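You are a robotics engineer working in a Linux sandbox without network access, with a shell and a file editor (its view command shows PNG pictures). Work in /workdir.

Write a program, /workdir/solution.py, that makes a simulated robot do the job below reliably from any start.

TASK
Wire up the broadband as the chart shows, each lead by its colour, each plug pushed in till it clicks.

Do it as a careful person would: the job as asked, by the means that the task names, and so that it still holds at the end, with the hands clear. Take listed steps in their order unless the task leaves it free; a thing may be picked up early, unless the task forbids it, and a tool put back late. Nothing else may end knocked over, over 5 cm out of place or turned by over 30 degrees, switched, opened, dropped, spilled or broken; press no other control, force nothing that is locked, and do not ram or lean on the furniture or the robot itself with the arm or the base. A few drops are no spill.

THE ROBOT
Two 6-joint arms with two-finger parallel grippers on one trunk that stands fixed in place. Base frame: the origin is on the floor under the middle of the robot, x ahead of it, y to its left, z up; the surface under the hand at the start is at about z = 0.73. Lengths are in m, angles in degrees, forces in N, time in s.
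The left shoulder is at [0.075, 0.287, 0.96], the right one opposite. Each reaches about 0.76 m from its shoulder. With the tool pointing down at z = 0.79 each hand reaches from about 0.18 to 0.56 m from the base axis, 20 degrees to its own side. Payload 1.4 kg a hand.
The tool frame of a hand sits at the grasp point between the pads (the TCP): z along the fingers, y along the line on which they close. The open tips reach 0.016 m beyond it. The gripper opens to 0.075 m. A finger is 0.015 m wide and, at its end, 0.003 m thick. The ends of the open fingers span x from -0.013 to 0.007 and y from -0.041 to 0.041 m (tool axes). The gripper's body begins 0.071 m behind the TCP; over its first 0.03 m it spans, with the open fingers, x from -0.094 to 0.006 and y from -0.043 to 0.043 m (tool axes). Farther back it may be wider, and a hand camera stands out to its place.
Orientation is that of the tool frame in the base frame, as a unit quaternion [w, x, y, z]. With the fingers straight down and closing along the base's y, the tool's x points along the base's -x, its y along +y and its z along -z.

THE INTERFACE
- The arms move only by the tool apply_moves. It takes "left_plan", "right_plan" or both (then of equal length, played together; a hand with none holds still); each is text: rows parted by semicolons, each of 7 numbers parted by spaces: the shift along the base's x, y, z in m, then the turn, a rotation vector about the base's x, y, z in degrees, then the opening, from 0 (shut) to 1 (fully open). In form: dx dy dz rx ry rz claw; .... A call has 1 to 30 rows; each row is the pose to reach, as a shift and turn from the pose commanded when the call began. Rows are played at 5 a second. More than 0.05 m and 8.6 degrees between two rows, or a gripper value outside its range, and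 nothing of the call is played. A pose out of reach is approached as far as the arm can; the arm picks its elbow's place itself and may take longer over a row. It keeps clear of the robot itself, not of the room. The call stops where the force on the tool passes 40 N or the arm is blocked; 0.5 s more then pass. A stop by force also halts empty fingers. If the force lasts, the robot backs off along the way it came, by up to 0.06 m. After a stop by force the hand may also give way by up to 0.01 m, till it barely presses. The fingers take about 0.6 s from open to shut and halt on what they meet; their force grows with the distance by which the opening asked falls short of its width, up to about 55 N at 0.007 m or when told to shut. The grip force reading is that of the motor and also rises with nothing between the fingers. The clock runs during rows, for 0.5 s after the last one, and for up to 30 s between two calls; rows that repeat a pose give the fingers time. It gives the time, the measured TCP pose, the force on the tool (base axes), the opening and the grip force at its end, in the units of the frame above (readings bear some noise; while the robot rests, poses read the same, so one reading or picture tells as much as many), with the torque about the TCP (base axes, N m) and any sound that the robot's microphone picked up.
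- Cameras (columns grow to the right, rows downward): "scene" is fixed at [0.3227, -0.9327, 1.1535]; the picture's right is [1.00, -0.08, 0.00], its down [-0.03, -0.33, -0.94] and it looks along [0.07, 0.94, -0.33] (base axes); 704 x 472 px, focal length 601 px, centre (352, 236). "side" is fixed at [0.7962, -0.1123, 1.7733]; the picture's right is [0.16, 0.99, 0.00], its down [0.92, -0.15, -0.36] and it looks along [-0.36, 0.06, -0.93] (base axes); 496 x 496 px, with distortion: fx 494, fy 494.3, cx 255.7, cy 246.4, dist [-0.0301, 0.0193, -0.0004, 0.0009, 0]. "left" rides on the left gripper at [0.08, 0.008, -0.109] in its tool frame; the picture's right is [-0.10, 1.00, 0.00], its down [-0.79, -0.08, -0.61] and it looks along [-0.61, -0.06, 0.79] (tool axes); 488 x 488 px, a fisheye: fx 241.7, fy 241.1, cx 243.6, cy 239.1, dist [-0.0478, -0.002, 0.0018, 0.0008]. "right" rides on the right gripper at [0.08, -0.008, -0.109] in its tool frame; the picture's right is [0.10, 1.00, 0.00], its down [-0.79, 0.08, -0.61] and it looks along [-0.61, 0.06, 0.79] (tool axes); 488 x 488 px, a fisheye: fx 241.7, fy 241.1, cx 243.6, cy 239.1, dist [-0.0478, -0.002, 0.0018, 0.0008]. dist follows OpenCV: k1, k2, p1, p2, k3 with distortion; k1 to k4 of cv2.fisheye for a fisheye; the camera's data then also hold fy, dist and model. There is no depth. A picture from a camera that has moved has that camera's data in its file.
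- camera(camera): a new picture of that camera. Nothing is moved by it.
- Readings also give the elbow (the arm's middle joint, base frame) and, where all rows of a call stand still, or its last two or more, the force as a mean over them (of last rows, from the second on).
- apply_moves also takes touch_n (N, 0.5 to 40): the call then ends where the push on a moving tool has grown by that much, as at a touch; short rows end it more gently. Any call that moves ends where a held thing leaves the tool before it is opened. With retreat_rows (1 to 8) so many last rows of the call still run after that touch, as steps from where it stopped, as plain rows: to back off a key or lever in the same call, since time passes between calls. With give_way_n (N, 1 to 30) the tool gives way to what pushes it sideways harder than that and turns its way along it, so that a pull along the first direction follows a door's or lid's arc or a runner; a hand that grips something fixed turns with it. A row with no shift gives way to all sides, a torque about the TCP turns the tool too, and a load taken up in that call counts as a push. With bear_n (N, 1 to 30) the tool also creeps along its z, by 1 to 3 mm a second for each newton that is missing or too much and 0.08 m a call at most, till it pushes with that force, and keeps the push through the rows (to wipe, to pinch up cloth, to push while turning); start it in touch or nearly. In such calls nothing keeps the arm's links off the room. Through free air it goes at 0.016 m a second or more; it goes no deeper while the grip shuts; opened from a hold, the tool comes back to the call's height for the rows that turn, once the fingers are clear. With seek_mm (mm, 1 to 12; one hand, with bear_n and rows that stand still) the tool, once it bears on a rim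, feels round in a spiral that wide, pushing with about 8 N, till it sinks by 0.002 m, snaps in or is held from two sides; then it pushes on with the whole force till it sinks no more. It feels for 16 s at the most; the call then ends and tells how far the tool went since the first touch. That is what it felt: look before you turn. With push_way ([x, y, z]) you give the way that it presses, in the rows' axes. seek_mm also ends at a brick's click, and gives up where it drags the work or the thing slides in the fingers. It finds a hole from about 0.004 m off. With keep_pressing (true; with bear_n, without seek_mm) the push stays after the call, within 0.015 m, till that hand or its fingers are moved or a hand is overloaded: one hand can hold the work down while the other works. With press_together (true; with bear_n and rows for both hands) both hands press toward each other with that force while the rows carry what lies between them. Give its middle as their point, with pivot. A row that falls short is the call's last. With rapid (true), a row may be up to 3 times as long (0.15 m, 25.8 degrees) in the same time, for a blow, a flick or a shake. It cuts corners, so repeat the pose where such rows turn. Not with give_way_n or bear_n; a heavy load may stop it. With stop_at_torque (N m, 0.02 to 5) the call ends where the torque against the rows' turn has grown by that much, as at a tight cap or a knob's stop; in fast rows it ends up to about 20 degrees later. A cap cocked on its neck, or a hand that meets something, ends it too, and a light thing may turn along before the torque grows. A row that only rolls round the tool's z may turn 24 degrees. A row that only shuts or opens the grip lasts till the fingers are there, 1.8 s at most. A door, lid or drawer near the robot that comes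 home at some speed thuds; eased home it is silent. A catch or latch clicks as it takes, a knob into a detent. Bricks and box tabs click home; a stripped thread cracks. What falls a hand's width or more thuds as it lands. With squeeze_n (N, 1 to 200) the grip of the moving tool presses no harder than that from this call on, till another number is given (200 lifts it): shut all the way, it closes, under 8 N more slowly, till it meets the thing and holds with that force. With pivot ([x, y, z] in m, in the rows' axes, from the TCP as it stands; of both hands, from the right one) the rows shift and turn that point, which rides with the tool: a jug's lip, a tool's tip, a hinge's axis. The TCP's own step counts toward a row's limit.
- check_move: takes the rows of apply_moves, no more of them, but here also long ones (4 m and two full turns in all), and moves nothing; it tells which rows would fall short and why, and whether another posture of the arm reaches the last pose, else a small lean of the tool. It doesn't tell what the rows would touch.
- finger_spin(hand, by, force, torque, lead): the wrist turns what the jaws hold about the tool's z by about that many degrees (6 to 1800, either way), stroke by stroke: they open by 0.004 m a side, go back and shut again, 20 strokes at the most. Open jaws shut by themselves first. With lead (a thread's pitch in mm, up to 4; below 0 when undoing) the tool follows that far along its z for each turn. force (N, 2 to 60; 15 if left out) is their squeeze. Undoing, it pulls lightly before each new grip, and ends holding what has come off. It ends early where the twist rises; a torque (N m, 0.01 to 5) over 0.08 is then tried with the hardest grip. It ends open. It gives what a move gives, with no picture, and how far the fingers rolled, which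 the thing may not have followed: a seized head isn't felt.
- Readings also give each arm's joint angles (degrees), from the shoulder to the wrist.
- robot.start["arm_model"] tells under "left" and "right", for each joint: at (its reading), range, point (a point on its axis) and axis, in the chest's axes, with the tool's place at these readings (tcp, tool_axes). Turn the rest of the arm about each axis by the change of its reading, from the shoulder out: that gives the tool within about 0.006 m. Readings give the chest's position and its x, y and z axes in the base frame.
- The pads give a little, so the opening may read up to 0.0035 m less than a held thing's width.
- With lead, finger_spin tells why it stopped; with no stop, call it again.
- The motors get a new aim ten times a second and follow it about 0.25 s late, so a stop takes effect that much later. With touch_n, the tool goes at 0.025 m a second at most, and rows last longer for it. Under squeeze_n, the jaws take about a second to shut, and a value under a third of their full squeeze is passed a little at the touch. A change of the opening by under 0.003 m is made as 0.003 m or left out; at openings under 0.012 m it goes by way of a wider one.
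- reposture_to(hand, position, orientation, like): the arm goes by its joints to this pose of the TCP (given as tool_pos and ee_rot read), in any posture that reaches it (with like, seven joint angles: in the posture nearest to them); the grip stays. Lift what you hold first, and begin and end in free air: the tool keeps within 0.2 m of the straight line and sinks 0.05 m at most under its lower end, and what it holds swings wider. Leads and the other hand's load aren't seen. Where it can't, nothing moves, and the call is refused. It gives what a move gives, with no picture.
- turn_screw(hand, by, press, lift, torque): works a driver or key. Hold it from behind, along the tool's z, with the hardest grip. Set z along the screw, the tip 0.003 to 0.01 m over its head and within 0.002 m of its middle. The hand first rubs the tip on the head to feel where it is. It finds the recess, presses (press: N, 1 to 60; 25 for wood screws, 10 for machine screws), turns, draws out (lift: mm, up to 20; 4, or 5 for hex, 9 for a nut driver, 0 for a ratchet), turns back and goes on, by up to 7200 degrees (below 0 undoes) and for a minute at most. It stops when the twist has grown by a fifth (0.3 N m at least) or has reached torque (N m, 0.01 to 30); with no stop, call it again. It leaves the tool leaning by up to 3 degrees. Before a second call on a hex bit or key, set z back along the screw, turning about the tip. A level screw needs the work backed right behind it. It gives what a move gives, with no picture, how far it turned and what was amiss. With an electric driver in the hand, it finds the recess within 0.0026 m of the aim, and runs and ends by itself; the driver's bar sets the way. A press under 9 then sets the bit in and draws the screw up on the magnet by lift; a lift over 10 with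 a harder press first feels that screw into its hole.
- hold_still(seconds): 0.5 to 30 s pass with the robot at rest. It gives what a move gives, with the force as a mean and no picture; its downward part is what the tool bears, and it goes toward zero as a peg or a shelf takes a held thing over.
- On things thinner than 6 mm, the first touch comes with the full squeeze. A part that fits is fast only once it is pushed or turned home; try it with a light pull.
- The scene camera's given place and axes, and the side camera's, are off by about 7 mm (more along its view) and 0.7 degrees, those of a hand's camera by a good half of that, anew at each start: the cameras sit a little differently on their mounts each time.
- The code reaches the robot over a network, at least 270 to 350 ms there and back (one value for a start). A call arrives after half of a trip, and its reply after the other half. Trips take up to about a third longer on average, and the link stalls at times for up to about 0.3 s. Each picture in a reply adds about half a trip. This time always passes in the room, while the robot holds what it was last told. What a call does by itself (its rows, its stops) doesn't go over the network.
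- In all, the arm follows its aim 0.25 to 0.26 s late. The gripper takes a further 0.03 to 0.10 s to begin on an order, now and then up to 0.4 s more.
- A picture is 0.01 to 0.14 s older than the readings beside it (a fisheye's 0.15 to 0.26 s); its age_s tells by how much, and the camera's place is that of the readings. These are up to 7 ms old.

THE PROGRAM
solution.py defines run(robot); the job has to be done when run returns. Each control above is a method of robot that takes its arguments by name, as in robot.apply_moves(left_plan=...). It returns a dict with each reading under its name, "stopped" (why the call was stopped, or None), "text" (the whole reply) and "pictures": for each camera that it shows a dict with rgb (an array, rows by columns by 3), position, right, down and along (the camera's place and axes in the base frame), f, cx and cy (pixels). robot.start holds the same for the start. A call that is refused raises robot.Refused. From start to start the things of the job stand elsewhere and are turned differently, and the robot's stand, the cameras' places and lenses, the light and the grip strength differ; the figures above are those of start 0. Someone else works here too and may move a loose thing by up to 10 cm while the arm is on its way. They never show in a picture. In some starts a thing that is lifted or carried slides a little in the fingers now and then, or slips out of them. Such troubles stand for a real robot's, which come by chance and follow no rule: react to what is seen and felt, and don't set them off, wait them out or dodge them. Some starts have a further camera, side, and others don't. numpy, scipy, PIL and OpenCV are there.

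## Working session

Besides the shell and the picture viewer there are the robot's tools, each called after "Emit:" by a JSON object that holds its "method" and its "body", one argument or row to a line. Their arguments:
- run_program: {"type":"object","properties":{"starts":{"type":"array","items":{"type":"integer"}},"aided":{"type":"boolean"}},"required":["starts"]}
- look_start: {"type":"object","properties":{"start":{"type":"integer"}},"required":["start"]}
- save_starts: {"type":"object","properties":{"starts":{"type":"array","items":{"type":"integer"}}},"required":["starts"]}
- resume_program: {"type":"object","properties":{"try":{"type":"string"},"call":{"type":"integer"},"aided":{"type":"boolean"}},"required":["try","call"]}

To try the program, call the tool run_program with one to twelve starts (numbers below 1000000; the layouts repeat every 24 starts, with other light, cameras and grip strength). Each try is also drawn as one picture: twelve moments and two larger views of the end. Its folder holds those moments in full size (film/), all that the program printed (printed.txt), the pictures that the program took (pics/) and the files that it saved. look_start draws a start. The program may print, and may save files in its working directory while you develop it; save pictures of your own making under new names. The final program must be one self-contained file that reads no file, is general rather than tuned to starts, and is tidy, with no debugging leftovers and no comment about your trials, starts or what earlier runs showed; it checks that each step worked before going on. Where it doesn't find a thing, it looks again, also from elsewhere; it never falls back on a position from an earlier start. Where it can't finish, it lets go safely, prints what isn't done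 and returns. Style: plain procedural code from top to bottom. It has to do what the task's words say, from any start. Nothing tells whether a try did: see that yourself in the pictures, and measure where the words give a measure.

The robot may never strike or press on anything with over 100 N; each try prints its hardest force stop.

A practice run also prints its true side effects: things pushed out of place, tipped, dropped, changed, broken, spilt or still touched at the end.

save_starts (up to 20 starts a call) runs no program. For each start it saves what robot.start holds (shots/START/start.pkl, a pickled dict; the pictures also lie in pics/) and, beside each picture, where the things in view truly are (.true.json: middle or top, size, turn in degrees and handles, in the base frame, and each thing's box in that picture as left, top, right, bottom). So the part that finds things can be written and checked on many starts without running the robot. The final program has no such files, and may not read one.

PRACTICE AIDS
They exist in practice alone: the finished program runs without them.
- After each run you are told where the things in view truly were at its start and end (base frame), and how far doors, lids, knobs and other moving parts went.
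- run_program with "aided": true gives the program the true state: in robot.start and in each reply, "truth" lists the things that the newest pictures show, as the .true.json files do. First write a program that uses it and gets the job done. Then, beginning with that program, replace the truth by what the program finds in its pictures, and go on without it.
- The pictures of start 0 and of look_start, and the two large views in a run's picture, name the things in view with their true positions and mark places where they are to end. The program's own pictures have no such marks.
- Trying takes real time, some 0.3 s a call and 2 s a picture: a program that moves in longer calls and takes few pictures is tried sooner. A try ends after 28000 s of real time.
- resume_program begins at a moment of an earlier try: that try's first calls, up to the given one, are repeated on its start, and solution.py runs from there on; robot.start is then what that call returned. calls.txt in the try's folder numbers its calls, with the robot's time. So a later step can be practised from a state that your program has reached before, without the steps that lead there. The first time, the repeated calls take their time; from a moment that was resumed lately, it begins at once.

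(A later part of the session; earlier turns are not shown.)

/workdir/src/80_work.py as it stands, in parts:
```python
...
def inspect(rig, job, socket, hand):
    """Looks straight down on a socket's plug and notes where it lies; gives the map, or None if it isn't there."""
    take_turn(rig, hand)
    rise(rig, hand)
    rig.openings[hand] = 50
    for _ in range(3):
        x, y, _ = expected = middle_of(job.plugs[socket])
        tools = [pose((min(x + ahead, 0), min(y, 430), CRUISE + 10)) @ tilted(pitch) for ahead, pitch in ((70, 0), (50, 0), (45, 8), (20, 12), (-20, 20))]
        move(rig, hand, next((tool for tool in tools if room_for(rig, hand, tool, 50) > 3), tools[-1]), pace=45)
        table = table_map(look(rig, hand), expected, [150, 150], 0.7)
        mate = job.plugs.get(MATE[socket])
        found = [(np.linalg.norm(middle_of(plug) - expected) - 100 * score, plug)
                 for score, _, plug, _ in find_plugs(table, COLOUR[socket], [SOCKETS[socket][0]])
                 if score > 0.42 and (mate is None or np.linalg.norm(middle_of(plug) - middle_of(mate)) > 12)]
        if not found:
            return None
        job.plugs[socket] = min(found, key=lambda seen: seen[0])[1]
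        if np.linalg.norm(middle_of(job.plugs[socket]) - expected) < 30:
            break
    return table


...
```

```bash
cd /workdir && cat src/60_rig.py src/70_order.py dev/hooks.py dev/build.py dev/v2.py dev/views.py dev/t_free.py dev/common.py
```

```text
# ---------------------------------------------------------------- moving and looking

def read_tool(reading, hand):
    w, x, y, z = reading[hand + '_ee_rot']
    return pose(np.array(reading[hand + '_tool_pos']) * 1000, Rotation.from_quat([x, y, z, w]).as_rotvec(degrees=True))


def read_camera(picture):
    axes = Rotation.from_matrix(np.transpose([picture['right'], picture['down'], picture['along']]))
    return pose(np.array(picture['position']) * 1000, axes.as_rotvec(degrees=True))


def read_width(rig, hand):
    return rig.reading[hand + '_grip_width'] * 1000


def read_force(rig, hand):
    return np.array(rig.reading[hand + '_contact_force'])


def new_rig(robot):
    """All that the program knows of the robot. The errors are the board's pose and both arms' joint offsets."""
    start = robot.start
    return SimpleNamespace(
        robot=robot, reading=start, marks=board_marks(), active=None,
        models={hand: arm_model(start, hand) for hand in SIDE},
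        openings={hand: read_width(SimpleNamespace(reading=start), hand) for hand in SIDE},
        mounts={hand: inverse(read_tool(start, hand)) @ read_camera(start['pictures'][hand]) for hand in SIDE},
        errors=np.zeros(16), doubt=np.diag(np.square([60, 120, 3, 1] + [2, 0.6, 0.8, 2.5, 2, 3] * 2)).astype(float),
        drifts={hand: np.zeros(6) for hand in SIDE})


def board_pose(errors):
    return pose(BOARD_NEAR + errors[:3], (0, 0, errors[3]))


def offsets_of(errors, hand):
    return errors[4:10] if hand == 'left' else errors[10:]


def modelled_tool(rig, hand, errors):
    model, angles = rig.models[hand], np.array(rig.reading[hand + '_joint angles'])[JOINTS]
    error = arm_pose(model, angles + offsets_of(errors, hand))[0] @ inverse(arm_pose(model, angles)[0])
    return inverse(board_pose(errors)) @ error @ read_tool(rig.reading, hand)


def tool_now(rig, hand):
    """Where the tool truly is, in the board's frame."""
    return nudged(modelled_tool(rig, hand, rig.errors), rig.drifts[hand])


def reading_for(rig, hand, goal):
    """The pose to be read when the tool is truly at the goal, and the joints' margin there."""
    model = rig.models[hand]
    tool = board_pose(rig.errors) @ nudged(goal, -rig.drifts[hand])
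    angles, margin = arm_angles(model, tool, offsets_of(rig.errors, hand))
    return arm_pose(model, angles)[0] @ inverse(arm_pose(model, angles + offsets_of(rig.errors, hand))[0]) @ tool, margin


def learn(rig, hand, tool):
    """Takes a measured pose of the tool into the errors; what they leave unexplained holds for the next moves."""
    errors, noise = rig.errors, np.diag(np.square([1.2, 1.2, 1.2, 0.3, 0.3, 0.3]))
    for _ in range(3):
        modelled = modelled_tool(rig, hand, errors)
        slopes = np.array([difference(modelled_tool(rig, hand, errors + 0.01 * e), modelled) for e in np.eye(16)]).T / 0.01
        gain = rig.doubt @ slopes.T @ np.linalg.inv(slopes @ rig.doubt @ slopes.T + noise)
        errors = rig.errors + gain @ (difference(tool, modelled) + slopes @ (errors - rig.errors))
    rig.errors = errors
    rig.doubt = rig.doubt - gain @ slopes @ rig.doubt + np.diag([0] * 4 + [0.001] * 12)
    rig.drifts[hand] = difference(tool, modelled_tool(rig, hand, errors))


def play(rig, hand, steps, **options):
    """Plays rows of shift and turn at the hand's opening; gives why the call was stopped, if it was."""
    claw = np.clip(rig.openings[hand] / FULL_OPENING, 0, 1)
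    plan = ';'.join(' '.join('%.5f' % v for v in [*step[:3] / 1000, *step[3:], claw]) for step in np.array(steps, float))
    rig.reading = rig.robot.apply_moves(**{hand + '_plan': plan}, **options)
    return rig.reading['stopped']


def shift(rig, hand, step, pace=30, **options):
    """Moves the hand by a shift and turn in the robot's axes, at so many mm a row."""
    rows = int(np.clip(np.ceil(max(np.linalg.norm(step[:3]) / pace, np.linalg.norm(step[3:]) / 6)), 1, 28))
    return play(rig, hand, [step * min(row / rows, 1) for row in range(1, rows + 2)], **options)


def move(rig, hand, goal, within=None, pace=30, **options):
    """Moves the tool straight to a pose in the board's frame, and on till it reads within so many mm of it."""
    aim = reading_for(rig, hand, goal)[0]
    for attempt in range(5 if within else 1):
        step = difference(aim, read_tool(rig.reading, hand))
        if attempt and np.linalg.norm(step * [1, 1, 1, 0.7, 0.7, 0.7]) < within:
            break
        stopped = shift(rig, hand, step, pace, **options)
        if stopped:
            return stopped
    return None


def set_grip(rig, hand, opening, **options):
    rig.openings[hand] = opening
    play(rig, hand, np.zeros((2, 6)), **options)


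def snap(rig, hand):
    return prepared(rig.robot.camera(camera=hand)['pictures'][hand])


def look(rig, hand, reaches=(8, 3, 2)):
    """A picture with its camera's pose in the board's frame, corrected by the board wherever that shows."""
    picture, mount = snap(rig, hand), rig.mounts[hand]
    hidden = hand_mask(picture, hand, mount, read_width(rig, hand))
    prior = tool_now(rig, hand) @ mount
    camera, marks, covariance = track_board(picture, prior, rig.marks, hidden, reaches, [3, 3, 3, 0.7, 0.7, 0.7])
    if marks >= 3:
        learn(rig, hand, camera @ inverse(mount))
    return {'picture': picture, 'camera': camera if marks >= 3 else prior, 'marks': marks, 'covariance': covariance,
            'hidden': cv2.dilate(hidden.astype(np.uint8), np.ones((5, 5))) > 0}


def calibrate(rig, hand):
    """Finds how the hand's camera sits on its mount, then where the board is."""
    side, shots = SIDE[hand], []
    for opening in (FULL_OPENING, 45, 15):
        rig.openings[hand] = opening
        shift(rig, hand, difference(pose((335, 190 * side - 30, 850)) @ tilted(0), read_tool(rig.reading, hand)))
        set_grip(rig, hand, opening)
        shots.append((snap(rig, hand), read_width(rig, hand)))
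    rig.mounts[hand], share = fit_mount(hand, rig.mounts[hand], shots)
    rig.openings[hand] = FULL_OPENING
    for attempt, (y, z) in enumerate([(150, 900), (80, 920), (220, 920), (150, 950)]):
        shift(rig, hand, difference(pose((420, y * side - 30, z)) @ tilted(30), read_tool(rig.reading, hand)))
        picture, mount = snap(rig, hand), rig.mounts[hand]
        hidden = hand_mask(picture, hand, mount, read_width(rig, hand))
        rough = search_board(picture, read_tool(rig.reading, hand) @ mount, hidden, attempt)
        camera, marks, _ = track_board(picture, rough, rig.marks, hidden, (12, 6, 3, 2), [30, 30, 30, 5, 5, 5])
        if marks >= 10:
            learn(rig, hand, camera @ inverse(mount))
            return True
    return False


# ---------------------------------------------------------------- the order of the work

def socket_pose(socket):
    """The pose of a plug that is home in the socket."""
    return pose((BOXES[socket[0]][0] - SEAT, *SOCKETS[socket][1:]))


def cord_between(plug, other):
    """The likely line of a cord, seen from above, from one of its plugs to the other."""
    part = np.linspace(0, 1, 21)[:, None]
    for reach in range(10, 300, 10):
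        line = ((1 - part) ** 2 * ((1 + 2 * part) * boot_of(plug) - 3 * part * reach * plug[:2, 0])
                + part ** 2 * ((3 - 2 * part) * boot_of(other) - 3 * (1 - part) * reach * other[:2, 0]))
        if np.linalg.norm(np.diff(line, axis=0), axis=1).sum() > CORD:
            break
    return np.r_[[plug[:2, 3]], line, [other[:2, 3]]]


def towed(plug, other):
    """Where a lying plug comes to rest when its lead's other plug is taken to the given pose."""
    span = boot_of(plug) - boot_of(other)
    excess = np.linalg.norm(span) - CORD_SPAN
    if excess <= 0:
        return plug
    turn = (np.degrees(np.arctan2(span[1], span[0])) - heading_of(plug) + 180) % 360 - 180
    return nudged(plug, np.r_[-excess * unit(span), 0, 0, 0, turn * min(excess / 80, 0.8)], np.r_[boot_of(plug), 0])


def distance_to(line, point):
    legs = np.diff(line, axis=0)
    part = np.clip(((point - line[:-1]) * legs).sum(1) / ((legs * legs).sum(1) + 1e-9), 0, 1)
    return np.linalg.norm(line[:-1] + part[:, None] * legs - point, axis=1).min()


def crossed_legs(line, other):
    """Which legs of the other line the line crosses."""
    def left_of(a, b):
        legs, to = np.diff(a, axis=0)[:, None], b[None] - a[:-1, None]
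        return legs[..., 0] * to[..., 1] > legs[..., 1] * to[..., 0]

    return (np.diff(left_of(line, other), axis=1) & np.diff(left_of(other, line), axis=1).T).any(0)


def hindrance(plug, own_cord, socket, cord, moved):
    """How much another cord is in a plug's way: by lying at it, or over its cord so that the two would hook.
    Moved tells for each end of that cord whether it has been laid anew, and so lies on top."""
    doubt = 22 if any(moved) else 8
    on_top = np.where(np.repeat(moved, (len(cord) - 1) // 2), 1.0, 0.4)
    way = np.array([middle_of(plug)[:2], boot_of(socket_pose(socket)) + [10, 0]])
    costs = []
    for offset in np.array([[0, 0], [1, 0], [-1, 0], [0, 1], [0, -1]]) * doubt:
        over = (crossed_legs(own_cord, cord + offset) * on_top).max()
        hooks = crossed_legs(way, cord + offset).sum() % 2 or crossed_legs(way, cord + offset).any() * 0.3
        costs.append(4 * np.exp(-(distance_to(cord + offset, way[0]) / 24) ** 2) + over * (1.2 * hooks + (0.3 if all(moved) else 0.7)))
    return np.mean(costs)


def best_order(plugs, seated, setbacks):
    """The order for the loose plugs in which cords lie least over them, hook least and drag least."""
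    @functools.cache
    def lead(socket, home, mate_home):
        ends = []
        for end, done, mate_done in ((socket, home, mate_home), (MATE[socket], mate_home, home)):
            place = socket_pose(end) if done or end not in plugs else plugs[end]
            ends.append(towed(place, socket_pose(MATE[end])) if mate_done and not done and MATE[end] not in seated else place)
        return *ends, cord_between(*ends)

    @functools.cache
    def between(socket, mate_home, other, moved):
        plug, _, own_cord = lead(socket, False, mate_home)
        return hindrance(plug, own_cord[:15 if mate_home else 20], socket, lead(other, *moved)[2], moved)

    @functools.cache
    def first_end(socket):
        goal, mate, _ = lead(socket, True, False)
        gap = (goal[1, 3] - mate[1, 3]) * np.sign(plugs[socket][1, 3] - mate[1, 3])
        return np.linalg.norm(boot_of(mate) - boot_of(lead(socket, False, False)[1])) / 50 + 5 * np.clip((50 - gap) / 70, 0, 1)

    @functools.cache
    def rest(done):
        options = []
        for socket in sorted(set(plugs) - done):
            cost = setbacks[socket] * 0.6 ** (len(done) - len(seated)) + (0 if MATE[socket] in done else first_end(socket))
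            cost += sum(between(socket, MATE[socket] in done, a, (a in done, b in done))
                        for a, b in CHART.values() if socket not in (a, b))
            later, order = rest(done | {socket})
            change = 0.15 * bool(order and (SOCKETS[order[0]][1] > 0) != (SOCKETS[socket][1] > 0))
            options.append((cost + later + change, (socket, *order)))
        return min(options, default=(0, ()))

    return rest(frozenset(seated))


# ================= development hooks
import pickle, time, os, sys, traceback, copy
np.set_printoptions(precision=2, suppress=True, linewidth=250, legacy='1.25')
LOG=[];TXT=open('log.txt','w');CALLS=[0];LAST={};CUR={}
def say(*a):
    print('[%d %.0fs]'%(CALLS[0],CUR['rig'].reading['time_s'] if 'rig' in CUR else 0),*a,file=TXT,flush=True)
_look,_play=look,play
def state_of(rig): return copy.deepcopy({k:x for k,x in vars(rig).items() if k not in('robot','reading','marks')})
def true_board():
    b=np.array(BOARD_NEAR[:2])+CUR['rig'].errors[:2]
    return CUR.get('TB',pose((round((b[0]-11.3)/50)*50+11.3,round((b[1]-20)/50)*50+20,730)))
def true_plug(colour,kind,near):
    B=true_board();T=[t for t in LAST.get('truth') or [] if t['name']==colour+' plug']
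    if not T: return None
    t=min(T,key=lambda t:np.linalg.norm(carry(inverse(B),np.array(t['centre'])*1000)-middle_of(near)))
    yaw=(t['yaw']+90-heading_of(near)+90)%180-90+heading_of(near)
    return pose(carry(inverse(B),np.array(t['centre'])*1000),(0,0,yaw))@pose(turn=(0,90-t['tilt'],0))@pose((-(PLUGS[kind][2]-BODY-BOOT)/2,0,0))
def versus(plug,socket=None):
    s=socket or CUR['socket'];k=SOCKETS[s][0];tp=true_plug(COLOUR[s],k,plug)
    if tp is None: return ''
    a=inverse(plug)@tp
    return 'true-est nose %s pitch/yaw %s'%(carry(a,[PLUGS[k][2],0,0])-[PLUGS[k][2],0,0],turn_of(a)[1:])
def snap(rig,hand):
    r=rig.robot.camera(camera=hand);CALLS[0]+=1;LAST['truth']=r.get('truth');LAST['raw']=r['pictures'][hand]
    f=sys._getframe(1);tag=f.f_code.co_name if f.f_code.co_name!='look' else sys._getframe(3).f_code.co_name
    LOG.append(dict(call=CALLS[0],tag=tag,h=hand,pic=LAST['raw'],truth=LAST['truth'],T=tool_now(rig,hand)@rig.mounts[hand],M=rig.mounts[hand].copy(),w=read_width(rig,hand),socket=CUR.get('socket'),r={k:x for k,x in rig.reading.items() if k not in('pictures','truth','arm_model')},state=state_of(rig)))
    return prepared(r['pictures'][hand])
def look(rig,hand,*a,**k):
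    before=tool_now(rig,hand);v=_look(rig,hand,*a,**k);now=tool_now(rig,hand)
    LOG[-1].update(T=v['camera'],n=v['marks'],state=state_of(rig))
    say('LOOK #%d'%(len(LOG)-1),LOG[-1]['tag'],hand,'marks',v['marks'],'tool',now[:3,3],'corr',difference(now,before),'sd',np.sqrt(np.diag(v['covariance'])))
    return v
def play(rig,hand,steps,**o):
    CUR['rig']=rig;CUR['hand']=hand
    a=read_tool(rig.reading,hand);s=_play(rig,hand,steps,**o);CALLS[0]+=1;r=rig.reading
    extra=[l for l in r['text'].split('\n') if not l.startswith(('left','right','time_s','chest','stops so far'))]
    f=sys._getframe(1)
    while f.f_code.co_name in('shift','move'): f=f.f_back
    say('  mv',f.f_code.co_name,hand[0],len(steps),np.array(steps[-1],float),'short',np.array(steps[-1])-difference(read_tool(r,hand),a),'F',read_force(rig,hand),'w %.1f/%.0f g%.0f'%(read_width(rig,hand),rig.openings[hand],r[hand+'_grip_force']),o or '',extra or '')
    return s
def wrap(name,before=None,after=None):
    if name not in globals(): return
    f=globals()[name]
    def g(*a,**k):
        if before: before(*a,**k)
        out=f(*a,**k)
        if after: after(out,*a,**k)
        return out
    globals()[name]=g
def brief(p): return '%s %.0f'%(middle_of(p)[:2].round(),heading_of(p))
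def b_wire(rig,job,s):
    CUR['socket']=s;say('==== WIRE',COLOUR[s],s,brief(job.plugs[s]))
    pickle.dump((CALLS[0],state_of(rig),job,rig.reading|{'pictures':None}),open('state_%d.pkl'%CALLS[0],'wb'))
wrap('wire',b_wire,lambda o,rig,job,s:say('==== RESULT',COLOUR[s],s,o))
wrap('survey',None,lambda o,rig,job:[say('SEEN',COLOUR[s],s,brief(p)) for s,p in job.plugs.items()])
wrap('inspect',None,lambda o,rig,job,s,h:(LOG[-1].update(plug=job.plugs.get(s),seated=set(job.seated)),say('INSPECT #%d'%(len(LOG)-1),h,o is not None,brief(job.plugs[s]),versus(job.plugs[s]))))
wrap('way_out',None,lambda o,*a:say('WAYOUT',o[:2,3]) if o[:3,3].any() else None)
wrap('shifts',None,lambda o,job,s,*a:say('SHIFTS',[(brief(x[0]),x[1],x[2],brief(x[4])) for x in o[:2]]))
wrap('set_astride',None,lambda o,rig,h,t,w:say('GRIP',h,'opening %.0f width %.1f'%(w,read_width(rig,h)),'pitch %.0f'%np.degrees(np.arccos(-t[2,2])),'off',difference(tool_now(rig,h),t)[:3]))
wrap('best_order',None,lambda o,*a:say('ORDER %.1f'%o[0],' '.join(COLOUR[e][:3]+'LR'[CHART[COLOUR[e]].index(e)] for e in o[1])))
def a_fit(o,view,kind,plug,*a):
    t=LOG[-1]['T']@inverse(LOG[-1]['M']);c=inverse(plug)@o[0];LOG[-1].update(plug=plug,kind=kind,colour=COLOUR[CUR['socket']],held=inverse(t)@plug,fitted=inverse(t)@o[0])
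    tp=true_plug(COLOUR[CUR['socket']],kind,plug)
    f=lambda c:'(%.1f %.1f %.0f)'%(*(carry(c,[PLUGS[kind][2],0,0])[::2]-[PLUGS[kind][2],0]),turn_of(c)[1])
    say('HELD #%d score %.1f fit'%(len(LOG)-1,o[1]),f(c),'true',None if tp is None else f(inverse(plug)@tp))
wrap('fit_held',None,a_fit)
def b_press(rig,hand,s,travel,force):
    CUR['x0']=tool_now(rig,hand)[:3,3];k=SOCKETS[s][0];tp=true_plug(COLOUR[s],k,socket_pose(s))
    CUR['nose']='' if tp is None or travel[0]<=0 else 'true nose (%.1f %.1f %.1f) tilt %.0f'%(*(carry(tp,[PLUGS[k][2]-SEAT,0,0])-socket_pose(s)[:3,3]),turn_of(tp)[1])
wrap('press',b_press,lambda o,rig,hand,s,travel,force:say('PRESS',SOCKETS[s][0],o,np.round(travel,1),force,'went',(tool_now(rig,hand)[:3,3]-CUR['x0']).round(1),CUR['nose']))
wrap('stands_out',None,lambda o,v,s:(LOG[-1].update(plug=socket_pose(s)),say('HOME? #%d'%(len(LOG)-1),s[1],np.round(o,1),versus(socket_pose(s),s)[:32])))
def dump(): pickle.dump(LOG,open('log.pkl','wb'))
_run=run
def run(robot):
    try:
        if 'RESUME' in globals():
            CALLS[0],state,job,reading=pickle.load(open('/workdir/runs/%s/state_%d.pkl'%RESUME,'rb'))
            rig=SimpleNamespace(robot=robot,reading=robot.start if 'left_tool_pos' in robot.start else reading,marks=board_marks(),**state);CUR['rig']=rig
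            globals().get('experiment',work)(rig,job)
        else: _run(robot)
    except Exception: say(traceback.format_exc())
    say('END');dump()
import glob,sys,os
def text(upto='99',extra=''):
    return ''.join(open(f).read() for f in sorted(glob.glob('/workdir/src/*.py')) if os.path.basename(f)[:2]<=upto)+extra
def load(upto='99'):
    import types
    open('/workdir/dev/_lib.py','w').write(text(upto))
    import importlib;sys.path.insert(0,'/workdir/dev');import _lib;return _lib
if __name__=='__main__':
    open('/workdir/solution.py','w').write(text('99',''.join(open(f).read() for f in sys.argv[1:])))
from views import *
items=eval(sys.argv[1]);ims=[];labs=[]
for run,I in items:
    L=pickle.load(open('/workdir/runs/%s/log.pkl'%run,'rb'))
    for i in I:
        ims.append(crop(L[i],5,(38,42),1.0)[0] if len(sys.argv)<3 else cv2.rotate(show(L[i]['pic'],1.0,0.7),cv2.ROTATE_180));labs.append('%s %d %s'%(run,i,L[i]['tag']))
mont(ims,'/workdir/view/a.png',4 if len(sys.argv)<3 else 3,1,labs)
from common import *
def crop(e,k=3,half=(110,90),g=0.7):
    p=e['pic'];c=project(p,e['M'],[[0,0,5]])[0]
    A=np.array([[-k,0,k*(half[0]+c[0])],[0,-k,k*(half[1]+c[1])]])
    return cv2.warpAffine((255*(p['rgb'][...,::-1]/255.)**g).astype('u1'),A,(2*k*half[0],2*k*half[1]),flags=cv2.INTER_CUBIC),A
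if __name__=='__main__':
    L=pickle.load(open('/workdir/runs/%s/log.pkl'%sys.argv[1],'rb'));I=eval(sys.argv[2])
    if len(sys.argv)>3: mont([cv2.rotate(show(L[i]['pic'],1.2,0.7),cv2.ROTATE_180) for i in I],'/workdir/view/a.png',3,1,['%d %s'%(i,L[i]['tag']) for i in I])
    else: mont([crop(L[i],3,(75,70))[0] for i in I],'/workdir/view/a.png',4,1,['%d %s'%(i,L[i]['tag']) for i in I])
from common import *
import collections
ims=[];labs=[]
for run,I in eval(sys.argv[1]):
  L=pickle.load(open('/workdir/runs/%s/log.pkl'%run,'rb'))
  for i in (I or [i for i,e in enumerate(L) if e['tag']=='inspect' and e.get('plug') is not None]):
    e=L[i];p=prepared(e['pic']);v=dict(picture=p,camera=e['T'],hidden=cv2.dilate(hand_mask(p,e['h'],e['M'],e['w']).astype('u1'),np.ones((5,5)))>0)
    s=e['socket'];c=COLOUR[s];k=SOCKETS[s][0];t0=time.time()
    T=table_map(v,middle_of(e['plug']),[150,150],0.7);F=find_plugs(T,c,[k])
    F=[f for f in F if np.linalg.norm(middle_of(f[2])-middle_of(e['plug']))<40];plug=F[0][2] if F else e['plug']
    room=clearance(T,CHART,c,plug);cord=cord_behind(T,c,plug)[0];w=PLUGS[k][0]
    r=[room_about(T,room,plug,-BODY+1,-5,w+pl+8) for pl in PLAYS];rn=room_about(T,room,plug,-BODY,PLUGS[k][2],w)
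    if len(sys.argv)>2 and r[0]>1 and rn>6: continue
    xs,ys=(T['corner'][j]+np.arange(T['seen'].shape[j])*T['cell'] for j in (0,1))
    im=(255*(sample(p['colour'],project(p,e['T'],np.stack(np.broadcast_arrays(xs[:,None],ys[None],7),-1)))/255)**0.7).astype('u1')[...,::-1].copy()
    edge=(room>0)&(room<1.1);im[edge]=(255,0,255)
    px=lambda q:np.round((np.array(q)[...,:2]-T['corner'])/T['cell'])[...,::-1].astype(np.int32)
    def rect(pl,a,b,w,col): cv2.polylines(im,[px(carry(pl,[[a,w/2,0],[b,w/2,0],[b,-w/2,0],[a,-w/2,0]]))],True,col,1)
    rect(plug,-BODY+1,-5,w+PLAYS[1]+8,(0,255,0) if r[1]>1 else (0,0,255))
    for q in px(cord): cv2.circle(im,tuple(q.tolist()),1,(255,255,0),-1)
    if r[1]<=1:
        job=SimpleNamespace(plugs={s:plug},seated=e.get('seated',set()));hang=[cc for cc,en in CHART.items() if job.seated&set(en)]
        o=shifts(job,s,T,room,clearance(T,hang,c,plug))[0];rect(o[0],-BODY/2-9,-BODY/2+9,o[1]+17,(0,255,255) if not o[2] else (255,128,0));rect(o[4],-BODY,0,w,(255,255,255))
    ims.append(im[::-1,::-1][80:-60,75:-75].copy());labs.append('%s#%d %s %.2f r%.0f n%.0f'%(run[9:],i,c[:3],F[0][0] if F else 0,r[1],rn))
mont(ims,'/workdir/view/a.png',min(6,len(ims)),1,labs)
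import sys;sys.path.insert(0,'/workdir/dev')
import build,pickle,time,glob,os,numpy as np,cv2
from mont import mont
import camlib
L_=build.load()
from _lib import *
def nominal(h):
    s=1 if h=='left' else -1
    al=np.array([-0.6092,-0.0595*s,0.7908]);ri=np.array([-0.0973*s,0.9953,0.0005]);
    R=np.array([ri,np.cross(al,ri),al]).T;u,_,v=np.linalg.svd(R)
    T=np.eye(4);T[:3,:3]=u@v;T[:3,3]=[80.2,7.9*s,-109];return T
def readcam(p):
    T=camlib.camT(p);T[:3,3]*=1000;return T
def show(p,k=2,g=0.6): return cv2.resize((255*(p['rgb'][...,::-1]/255.)**g).astype('u1'),None,fx=k,fy=k,interpolation=cv2.INTER_CUBIC)
def dots(im,uv,c=(0,0,255),k=2,r=1):
    for u in np.reshape(uv,(-1,2)): cv2.circle(im,tuple((((u+0.5)*k-0.5)*16).round().astype(int).tolist()),int(r*16),c,-1,cv2.LINE_AA,4)
```

```bash
cd /workdir && sed -i 's/if score > 0.42 and (mate/if score > 0.35 and (mate/' src/80_work.py && python dev/build.py dev/hooks.py && python -c "import solution" && rm -f log.txt
```

```text
(no output)
```

Emit:
{"method": "run_program", "body": {
  "starts": [2,10,13,14],
  "aided": true
}}

```text
start 2: the program ran to its end; ended at 661 s after 352 calls; force stops 1, the hardest at 40 N; side effects: none; picture: runs/017_start2/film.png
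truly, at the start (base frame, m): yellow lead middle [0.321, -0.099, 0.734]; yellow plug middle [0.416, -0.008, 0.736], turned -65.0 degrees; yellow plug middle [0.455, -0.095, 0.737], turned -73.0 degrees; blue lead middle [0.379, 0.059, 0.732]; blue plug middle [0.49, 0.084, 0.736], turned -84.0 degrees; blue plug middle [0.501, -0.011, 0.736], turned -84.0 degrees; black lead middle [0.367, -0.389, 0.732]; black plug middle [0.493, -0.355, 0.736], turned -96.0 degrees; black plug middle [0.483, -0.45, 0.736], turned -96.0 degrees; red lead middle [0.281, 0.242, 0.732]; red plug middle [0.397, 0.306, 0.736], turned -82.0 degrees; red plug middle [0.409, 0.211, 0.736], turned -82.0 degrees; white lead middle [0.342, -0.142, 0.732]; white plug middle [0.466, -0.183, 0.735], turned -129.0 degrees; white plug middle [0.402, -0.256, 0.734], turned -125.0 degrees; thumb nut middle [0.33, -0.65, 0.741], turned -90.0 degrees
truly, at the end (base frame, m): yellow lead middle [0.488, -0.035, 0.752]; yellow plug middle [0.547, 0.065, 0.776], turned -89.0 degrees; yellow plug middle [0.649, -0.085, 0.776], turned -90.0 degrees; blue lead middle [0.444, -0.093, 0.753]; blue plug middle [0.547, 0.007, 0.776], turned -89.0 degrees; blue plug middle [0.547, -0.227, 0.776], turned -90.0 degrees; black lead middle [0.406, -0.367, 0.742]; black plug middle [0.497, -0.35, 0.736], turned -109.0 degrees; black plug middle [0.545, -0.373, 0.776], turned -86.0 degrees; red lead middle [0.427, 0.178, 0.753]; red plug middle [0.546, 0.24, 0.776], turned -89.0 degrees; red plug middle [0.547, 0.123, 0.776], turned -90.0 degrees; white lead middle [0.446, -0.356, 0.756]; white plug middle [0.545, -0.428, 0.776], turned -90.0 degrees; white plug middle [0.544, -0.283, 0.776], turned -90.0 degrees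; thumb nut middle [0.33, -0.65, 0.741], turned -90.0 degrees

start 10: the program ran to its end; ended at 870 s after 487 calls; force stops 1, the hardest at 40 N; side effects: none; picture: runs/017_start10/film.png
truly, at the start (base frame, m): yellow lead middle [0.362, 0.042, 0.732]; yellow plug middle [0.459, 0.124, 0.736], turned -66.0 degrees; yellow plug middle [0.498, 0.036, 0.736], turned -66.0 degrees; blue lead middle [0.335, 0.304, 0.733]; blue plug middle [0.458, 0.323, 0.737], turned -107.0 degrees; blue plug middle [0.45, 0.229, 0.736], turned -104.0 degrees; black lead middle [0.221, -0.156, 0.727]; black plug middle [0.34, -0.121, 0.737], turned -103.0 degrees; black plug middle [0.34, -0.219, 0.736], turned -98.0 degrees; red lead middle [0.354, 0.397, 0.733]; red plug middle [0.467, 0.465, 0.736], turned -79.0 degrees; red plug middle [0.483, 0.372, 0.736], turned -82.0 degrees; white lead middle [0.286, -0.061, 0.733]; white plug middle [0.414, -0.009, 0.735], turned -84.0 degrees; white plug middle [0.397, -0.107, 0.734], turned -87.0 degrees; thumb nut middle [0.33, -0.5, 0.741], turned -90.0 degrees
truly, at the end (base frame, m): yellow lead middle [0.488, 0.118, 0.75]; yellow plug middle [0.547, 0.215, 0.776], turned -89.0 degrees; yellow plug middle [0.649, 0.065, 0.776], turned -90.0 degrees; blue lead middle [0.469, 0.083, 0.751]; blue plug middle [0.546, 0.158, 0.776], turned -91.0 degrees; blue plug middle [0.547, -0.077, 0.776], turned -90.0 degrees; black lead middle [0.498, -0.1, 0.754]; black plug middle [0.648, 0.011, 0.776], turned -89.0 degrees; black plug middle [0.546, -0.222, 0.776], turned -90.0 degrees; red lead middle [0.451, 0.28, 0.752]; red plug middle [0.547, 0.39, 0.776], turned -90.0 degrees; red plug middle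 [0.547, 0.273, 0.776], turned -90.0 degrees; white lead middle [0.435, -0.19, 0.758]; white plug middle [0.546, -0.278, 0.776], turned -90.0 degrees; white plug middle [0.364, -0.153, 0.738], turned 30.0 degrees; thumb nut middle [0.33, -0.5, 0.741], turned -90.0 degrees

start 13: the program ran to its end; ended at 569 s after 371 calls; force stops 0; side effects: none; picture: runs/017_start13/film.png
truly, at the start (base frame, m): yellow lead middle [0.36, -0.113, 0.732]; yellow plug middle [0.459, -0.026, 0.736], turned -70.0 degrees; yellow plug middle [0.492, -0.116, 0.736], turned -70.0 degrees; blue lead middle [0.355, 0.102, 0.732]; blue plug middle [0.467, 0.172, 0.736], turned -79.0 degrees; blue plug middle [0.485, 0.077, 0.736], turned -79.0 degrees; black lead middle [0.38, -0.524, 0.732]; black plug middle [0.47, -0.429, 0.736], turned -65.0 degrees; black plug middle [0.51, -0.516, 0.736], turned -65.0 degrees; red lead middle [0.244, 0.228, 0.731]; red plug middle [0.371, 0.261, 0.736], turned -97.0 degrees; red plug middle [0.36, 0.171, 0.736], turned -94.0 degrees; white lead middle [0.384, -0.255, 0.732]; white plug middle [0.513, -0.232, 0.735], turned -102.0 degrees; white plug middle [0.492, -0.326, 0.734], turned -102.0 degrees
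truly, at the end (base frame, m): yellow lead middle [0.489, -0.039, 0.751]; yellow plug middle [0.546, 0.065, 0.775], turned -90.0 degrees; yellow plug middle [0.649, -0.085, 0.776], turned -89.0 degrees; blue lead middle [0.439, -0.111, 0.751]; blue plug middle [0.547, 0.007, 0.776], turned -90.0 degrees; blue plug middle [0.547, -0.227, 0.776], turned -91.0 degrees; black lead middle [0.495, -0.241, 0.756]; black plug middle [0.648, -0.139, 0.776], turned -90.0 degrees; black plug middle [0.546, -0.372, 0.776], turned -90.0 degrees; red lead middle [0.428, 0.178, 0.752]; red plug middle [0.547, 0.24, 0.775], turned -90.0 degrees; red plug middle [0.547, 0.123, 0.776], turned -90.0 degrees; white lead middle [0.453, -0.333, 0.755]; white plug middle [0.545, -0.428, 0.776], turned -90.0 degrees; white plug middle [0.544, -0.283, 0.776], turned -90.0 degrees; thumb nut middle [0.33, -0.65, 0.741], turned -90.0 degrees

start 14: the program ran to its end; ended at 641 s after 403 calls; force stops 0; side effects: none; picture: runs/017_start14/film.png
truly, at the start (base frame, m): yellow lead middle [0.341, -0.035, 0.732]; yellow plug middle [0.466, 0.005, 0.736], turned -92.0 degrees; yellow plug middle [0.461, -0.091, 0.736], turned -95.0 degrees; blue lead middle [0.313, 0.078, 0.732]; blue plug middle [0.413, 0.165, 0.736], turned -68.0 degrees; blue plug middle [0.444, 0.074, 0.736], turned -74.0 degrees; black lead middle [0.37, -0.344, 0.733]; black plug middle [0.501, -0.334, 0.736], turned -107.0 degrees; black plug middle [0.471, -0.425, 0.736], turned -110.0 degrees; red lead middle [0.382, 0.397, 0.732]; red plug middle [0.513, 0.408, 0.736], turned -106.0 degrees; red plug middle [0.486, 0.316, 0.736], turned -106.0 degrees; white lead middle [0.329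, -0.256, 0.733]; white plug middle [0.441, -0.182, 0.735], turned -78.0 degrees; white plug middle [0.452, -0.279, 0.735], turned -74.0 degrees; thumb nut middle [0.33, -0.6, 0.741], turned -90.0 degrees
truly, at the end (base frame, m): yellow lead middle [0.489, 0.011, 0.754]; yellow plug middle [0.547, 0.115, 0.776], turned -89.0 degrees; yellow plug middle [0.649, -0.035, 0.776], turned -90.0 degrees; blue lead middle [0.441, -0.053, 0.748]; blue plug middle [0.547, 0.057, 0.776], turned -90.0 degrees; blue plug middle [0.547, -0.176, 0.776], turned -90.0 degrees; black lead middle [0.498, -0.196, 0.755]; black plug middle [0.648, -0.089, 0.776], turned -90.0 degrees; black plug middle [0.545, -0.321, 0.776], turned -92.0 degrees; red lead middle [0.427, 0.229, 0.752]; red plug middle [0.547, 0.29, 0.776], turned -90.0 degrees; red plug middle [0.547, 0.173, 0.776], turned -90.0 degrees; white lead middle [0.432, -0.277, 0.76]; white plug middle [0.546, -0.378, 0.776], turned -90.0 degrees; white plug middle [0.473, -0.123, 0.741], turned -111.0 degrees; thumb nut middle [0.33, -0.6, 0.741], turned -90.0 degrees
```

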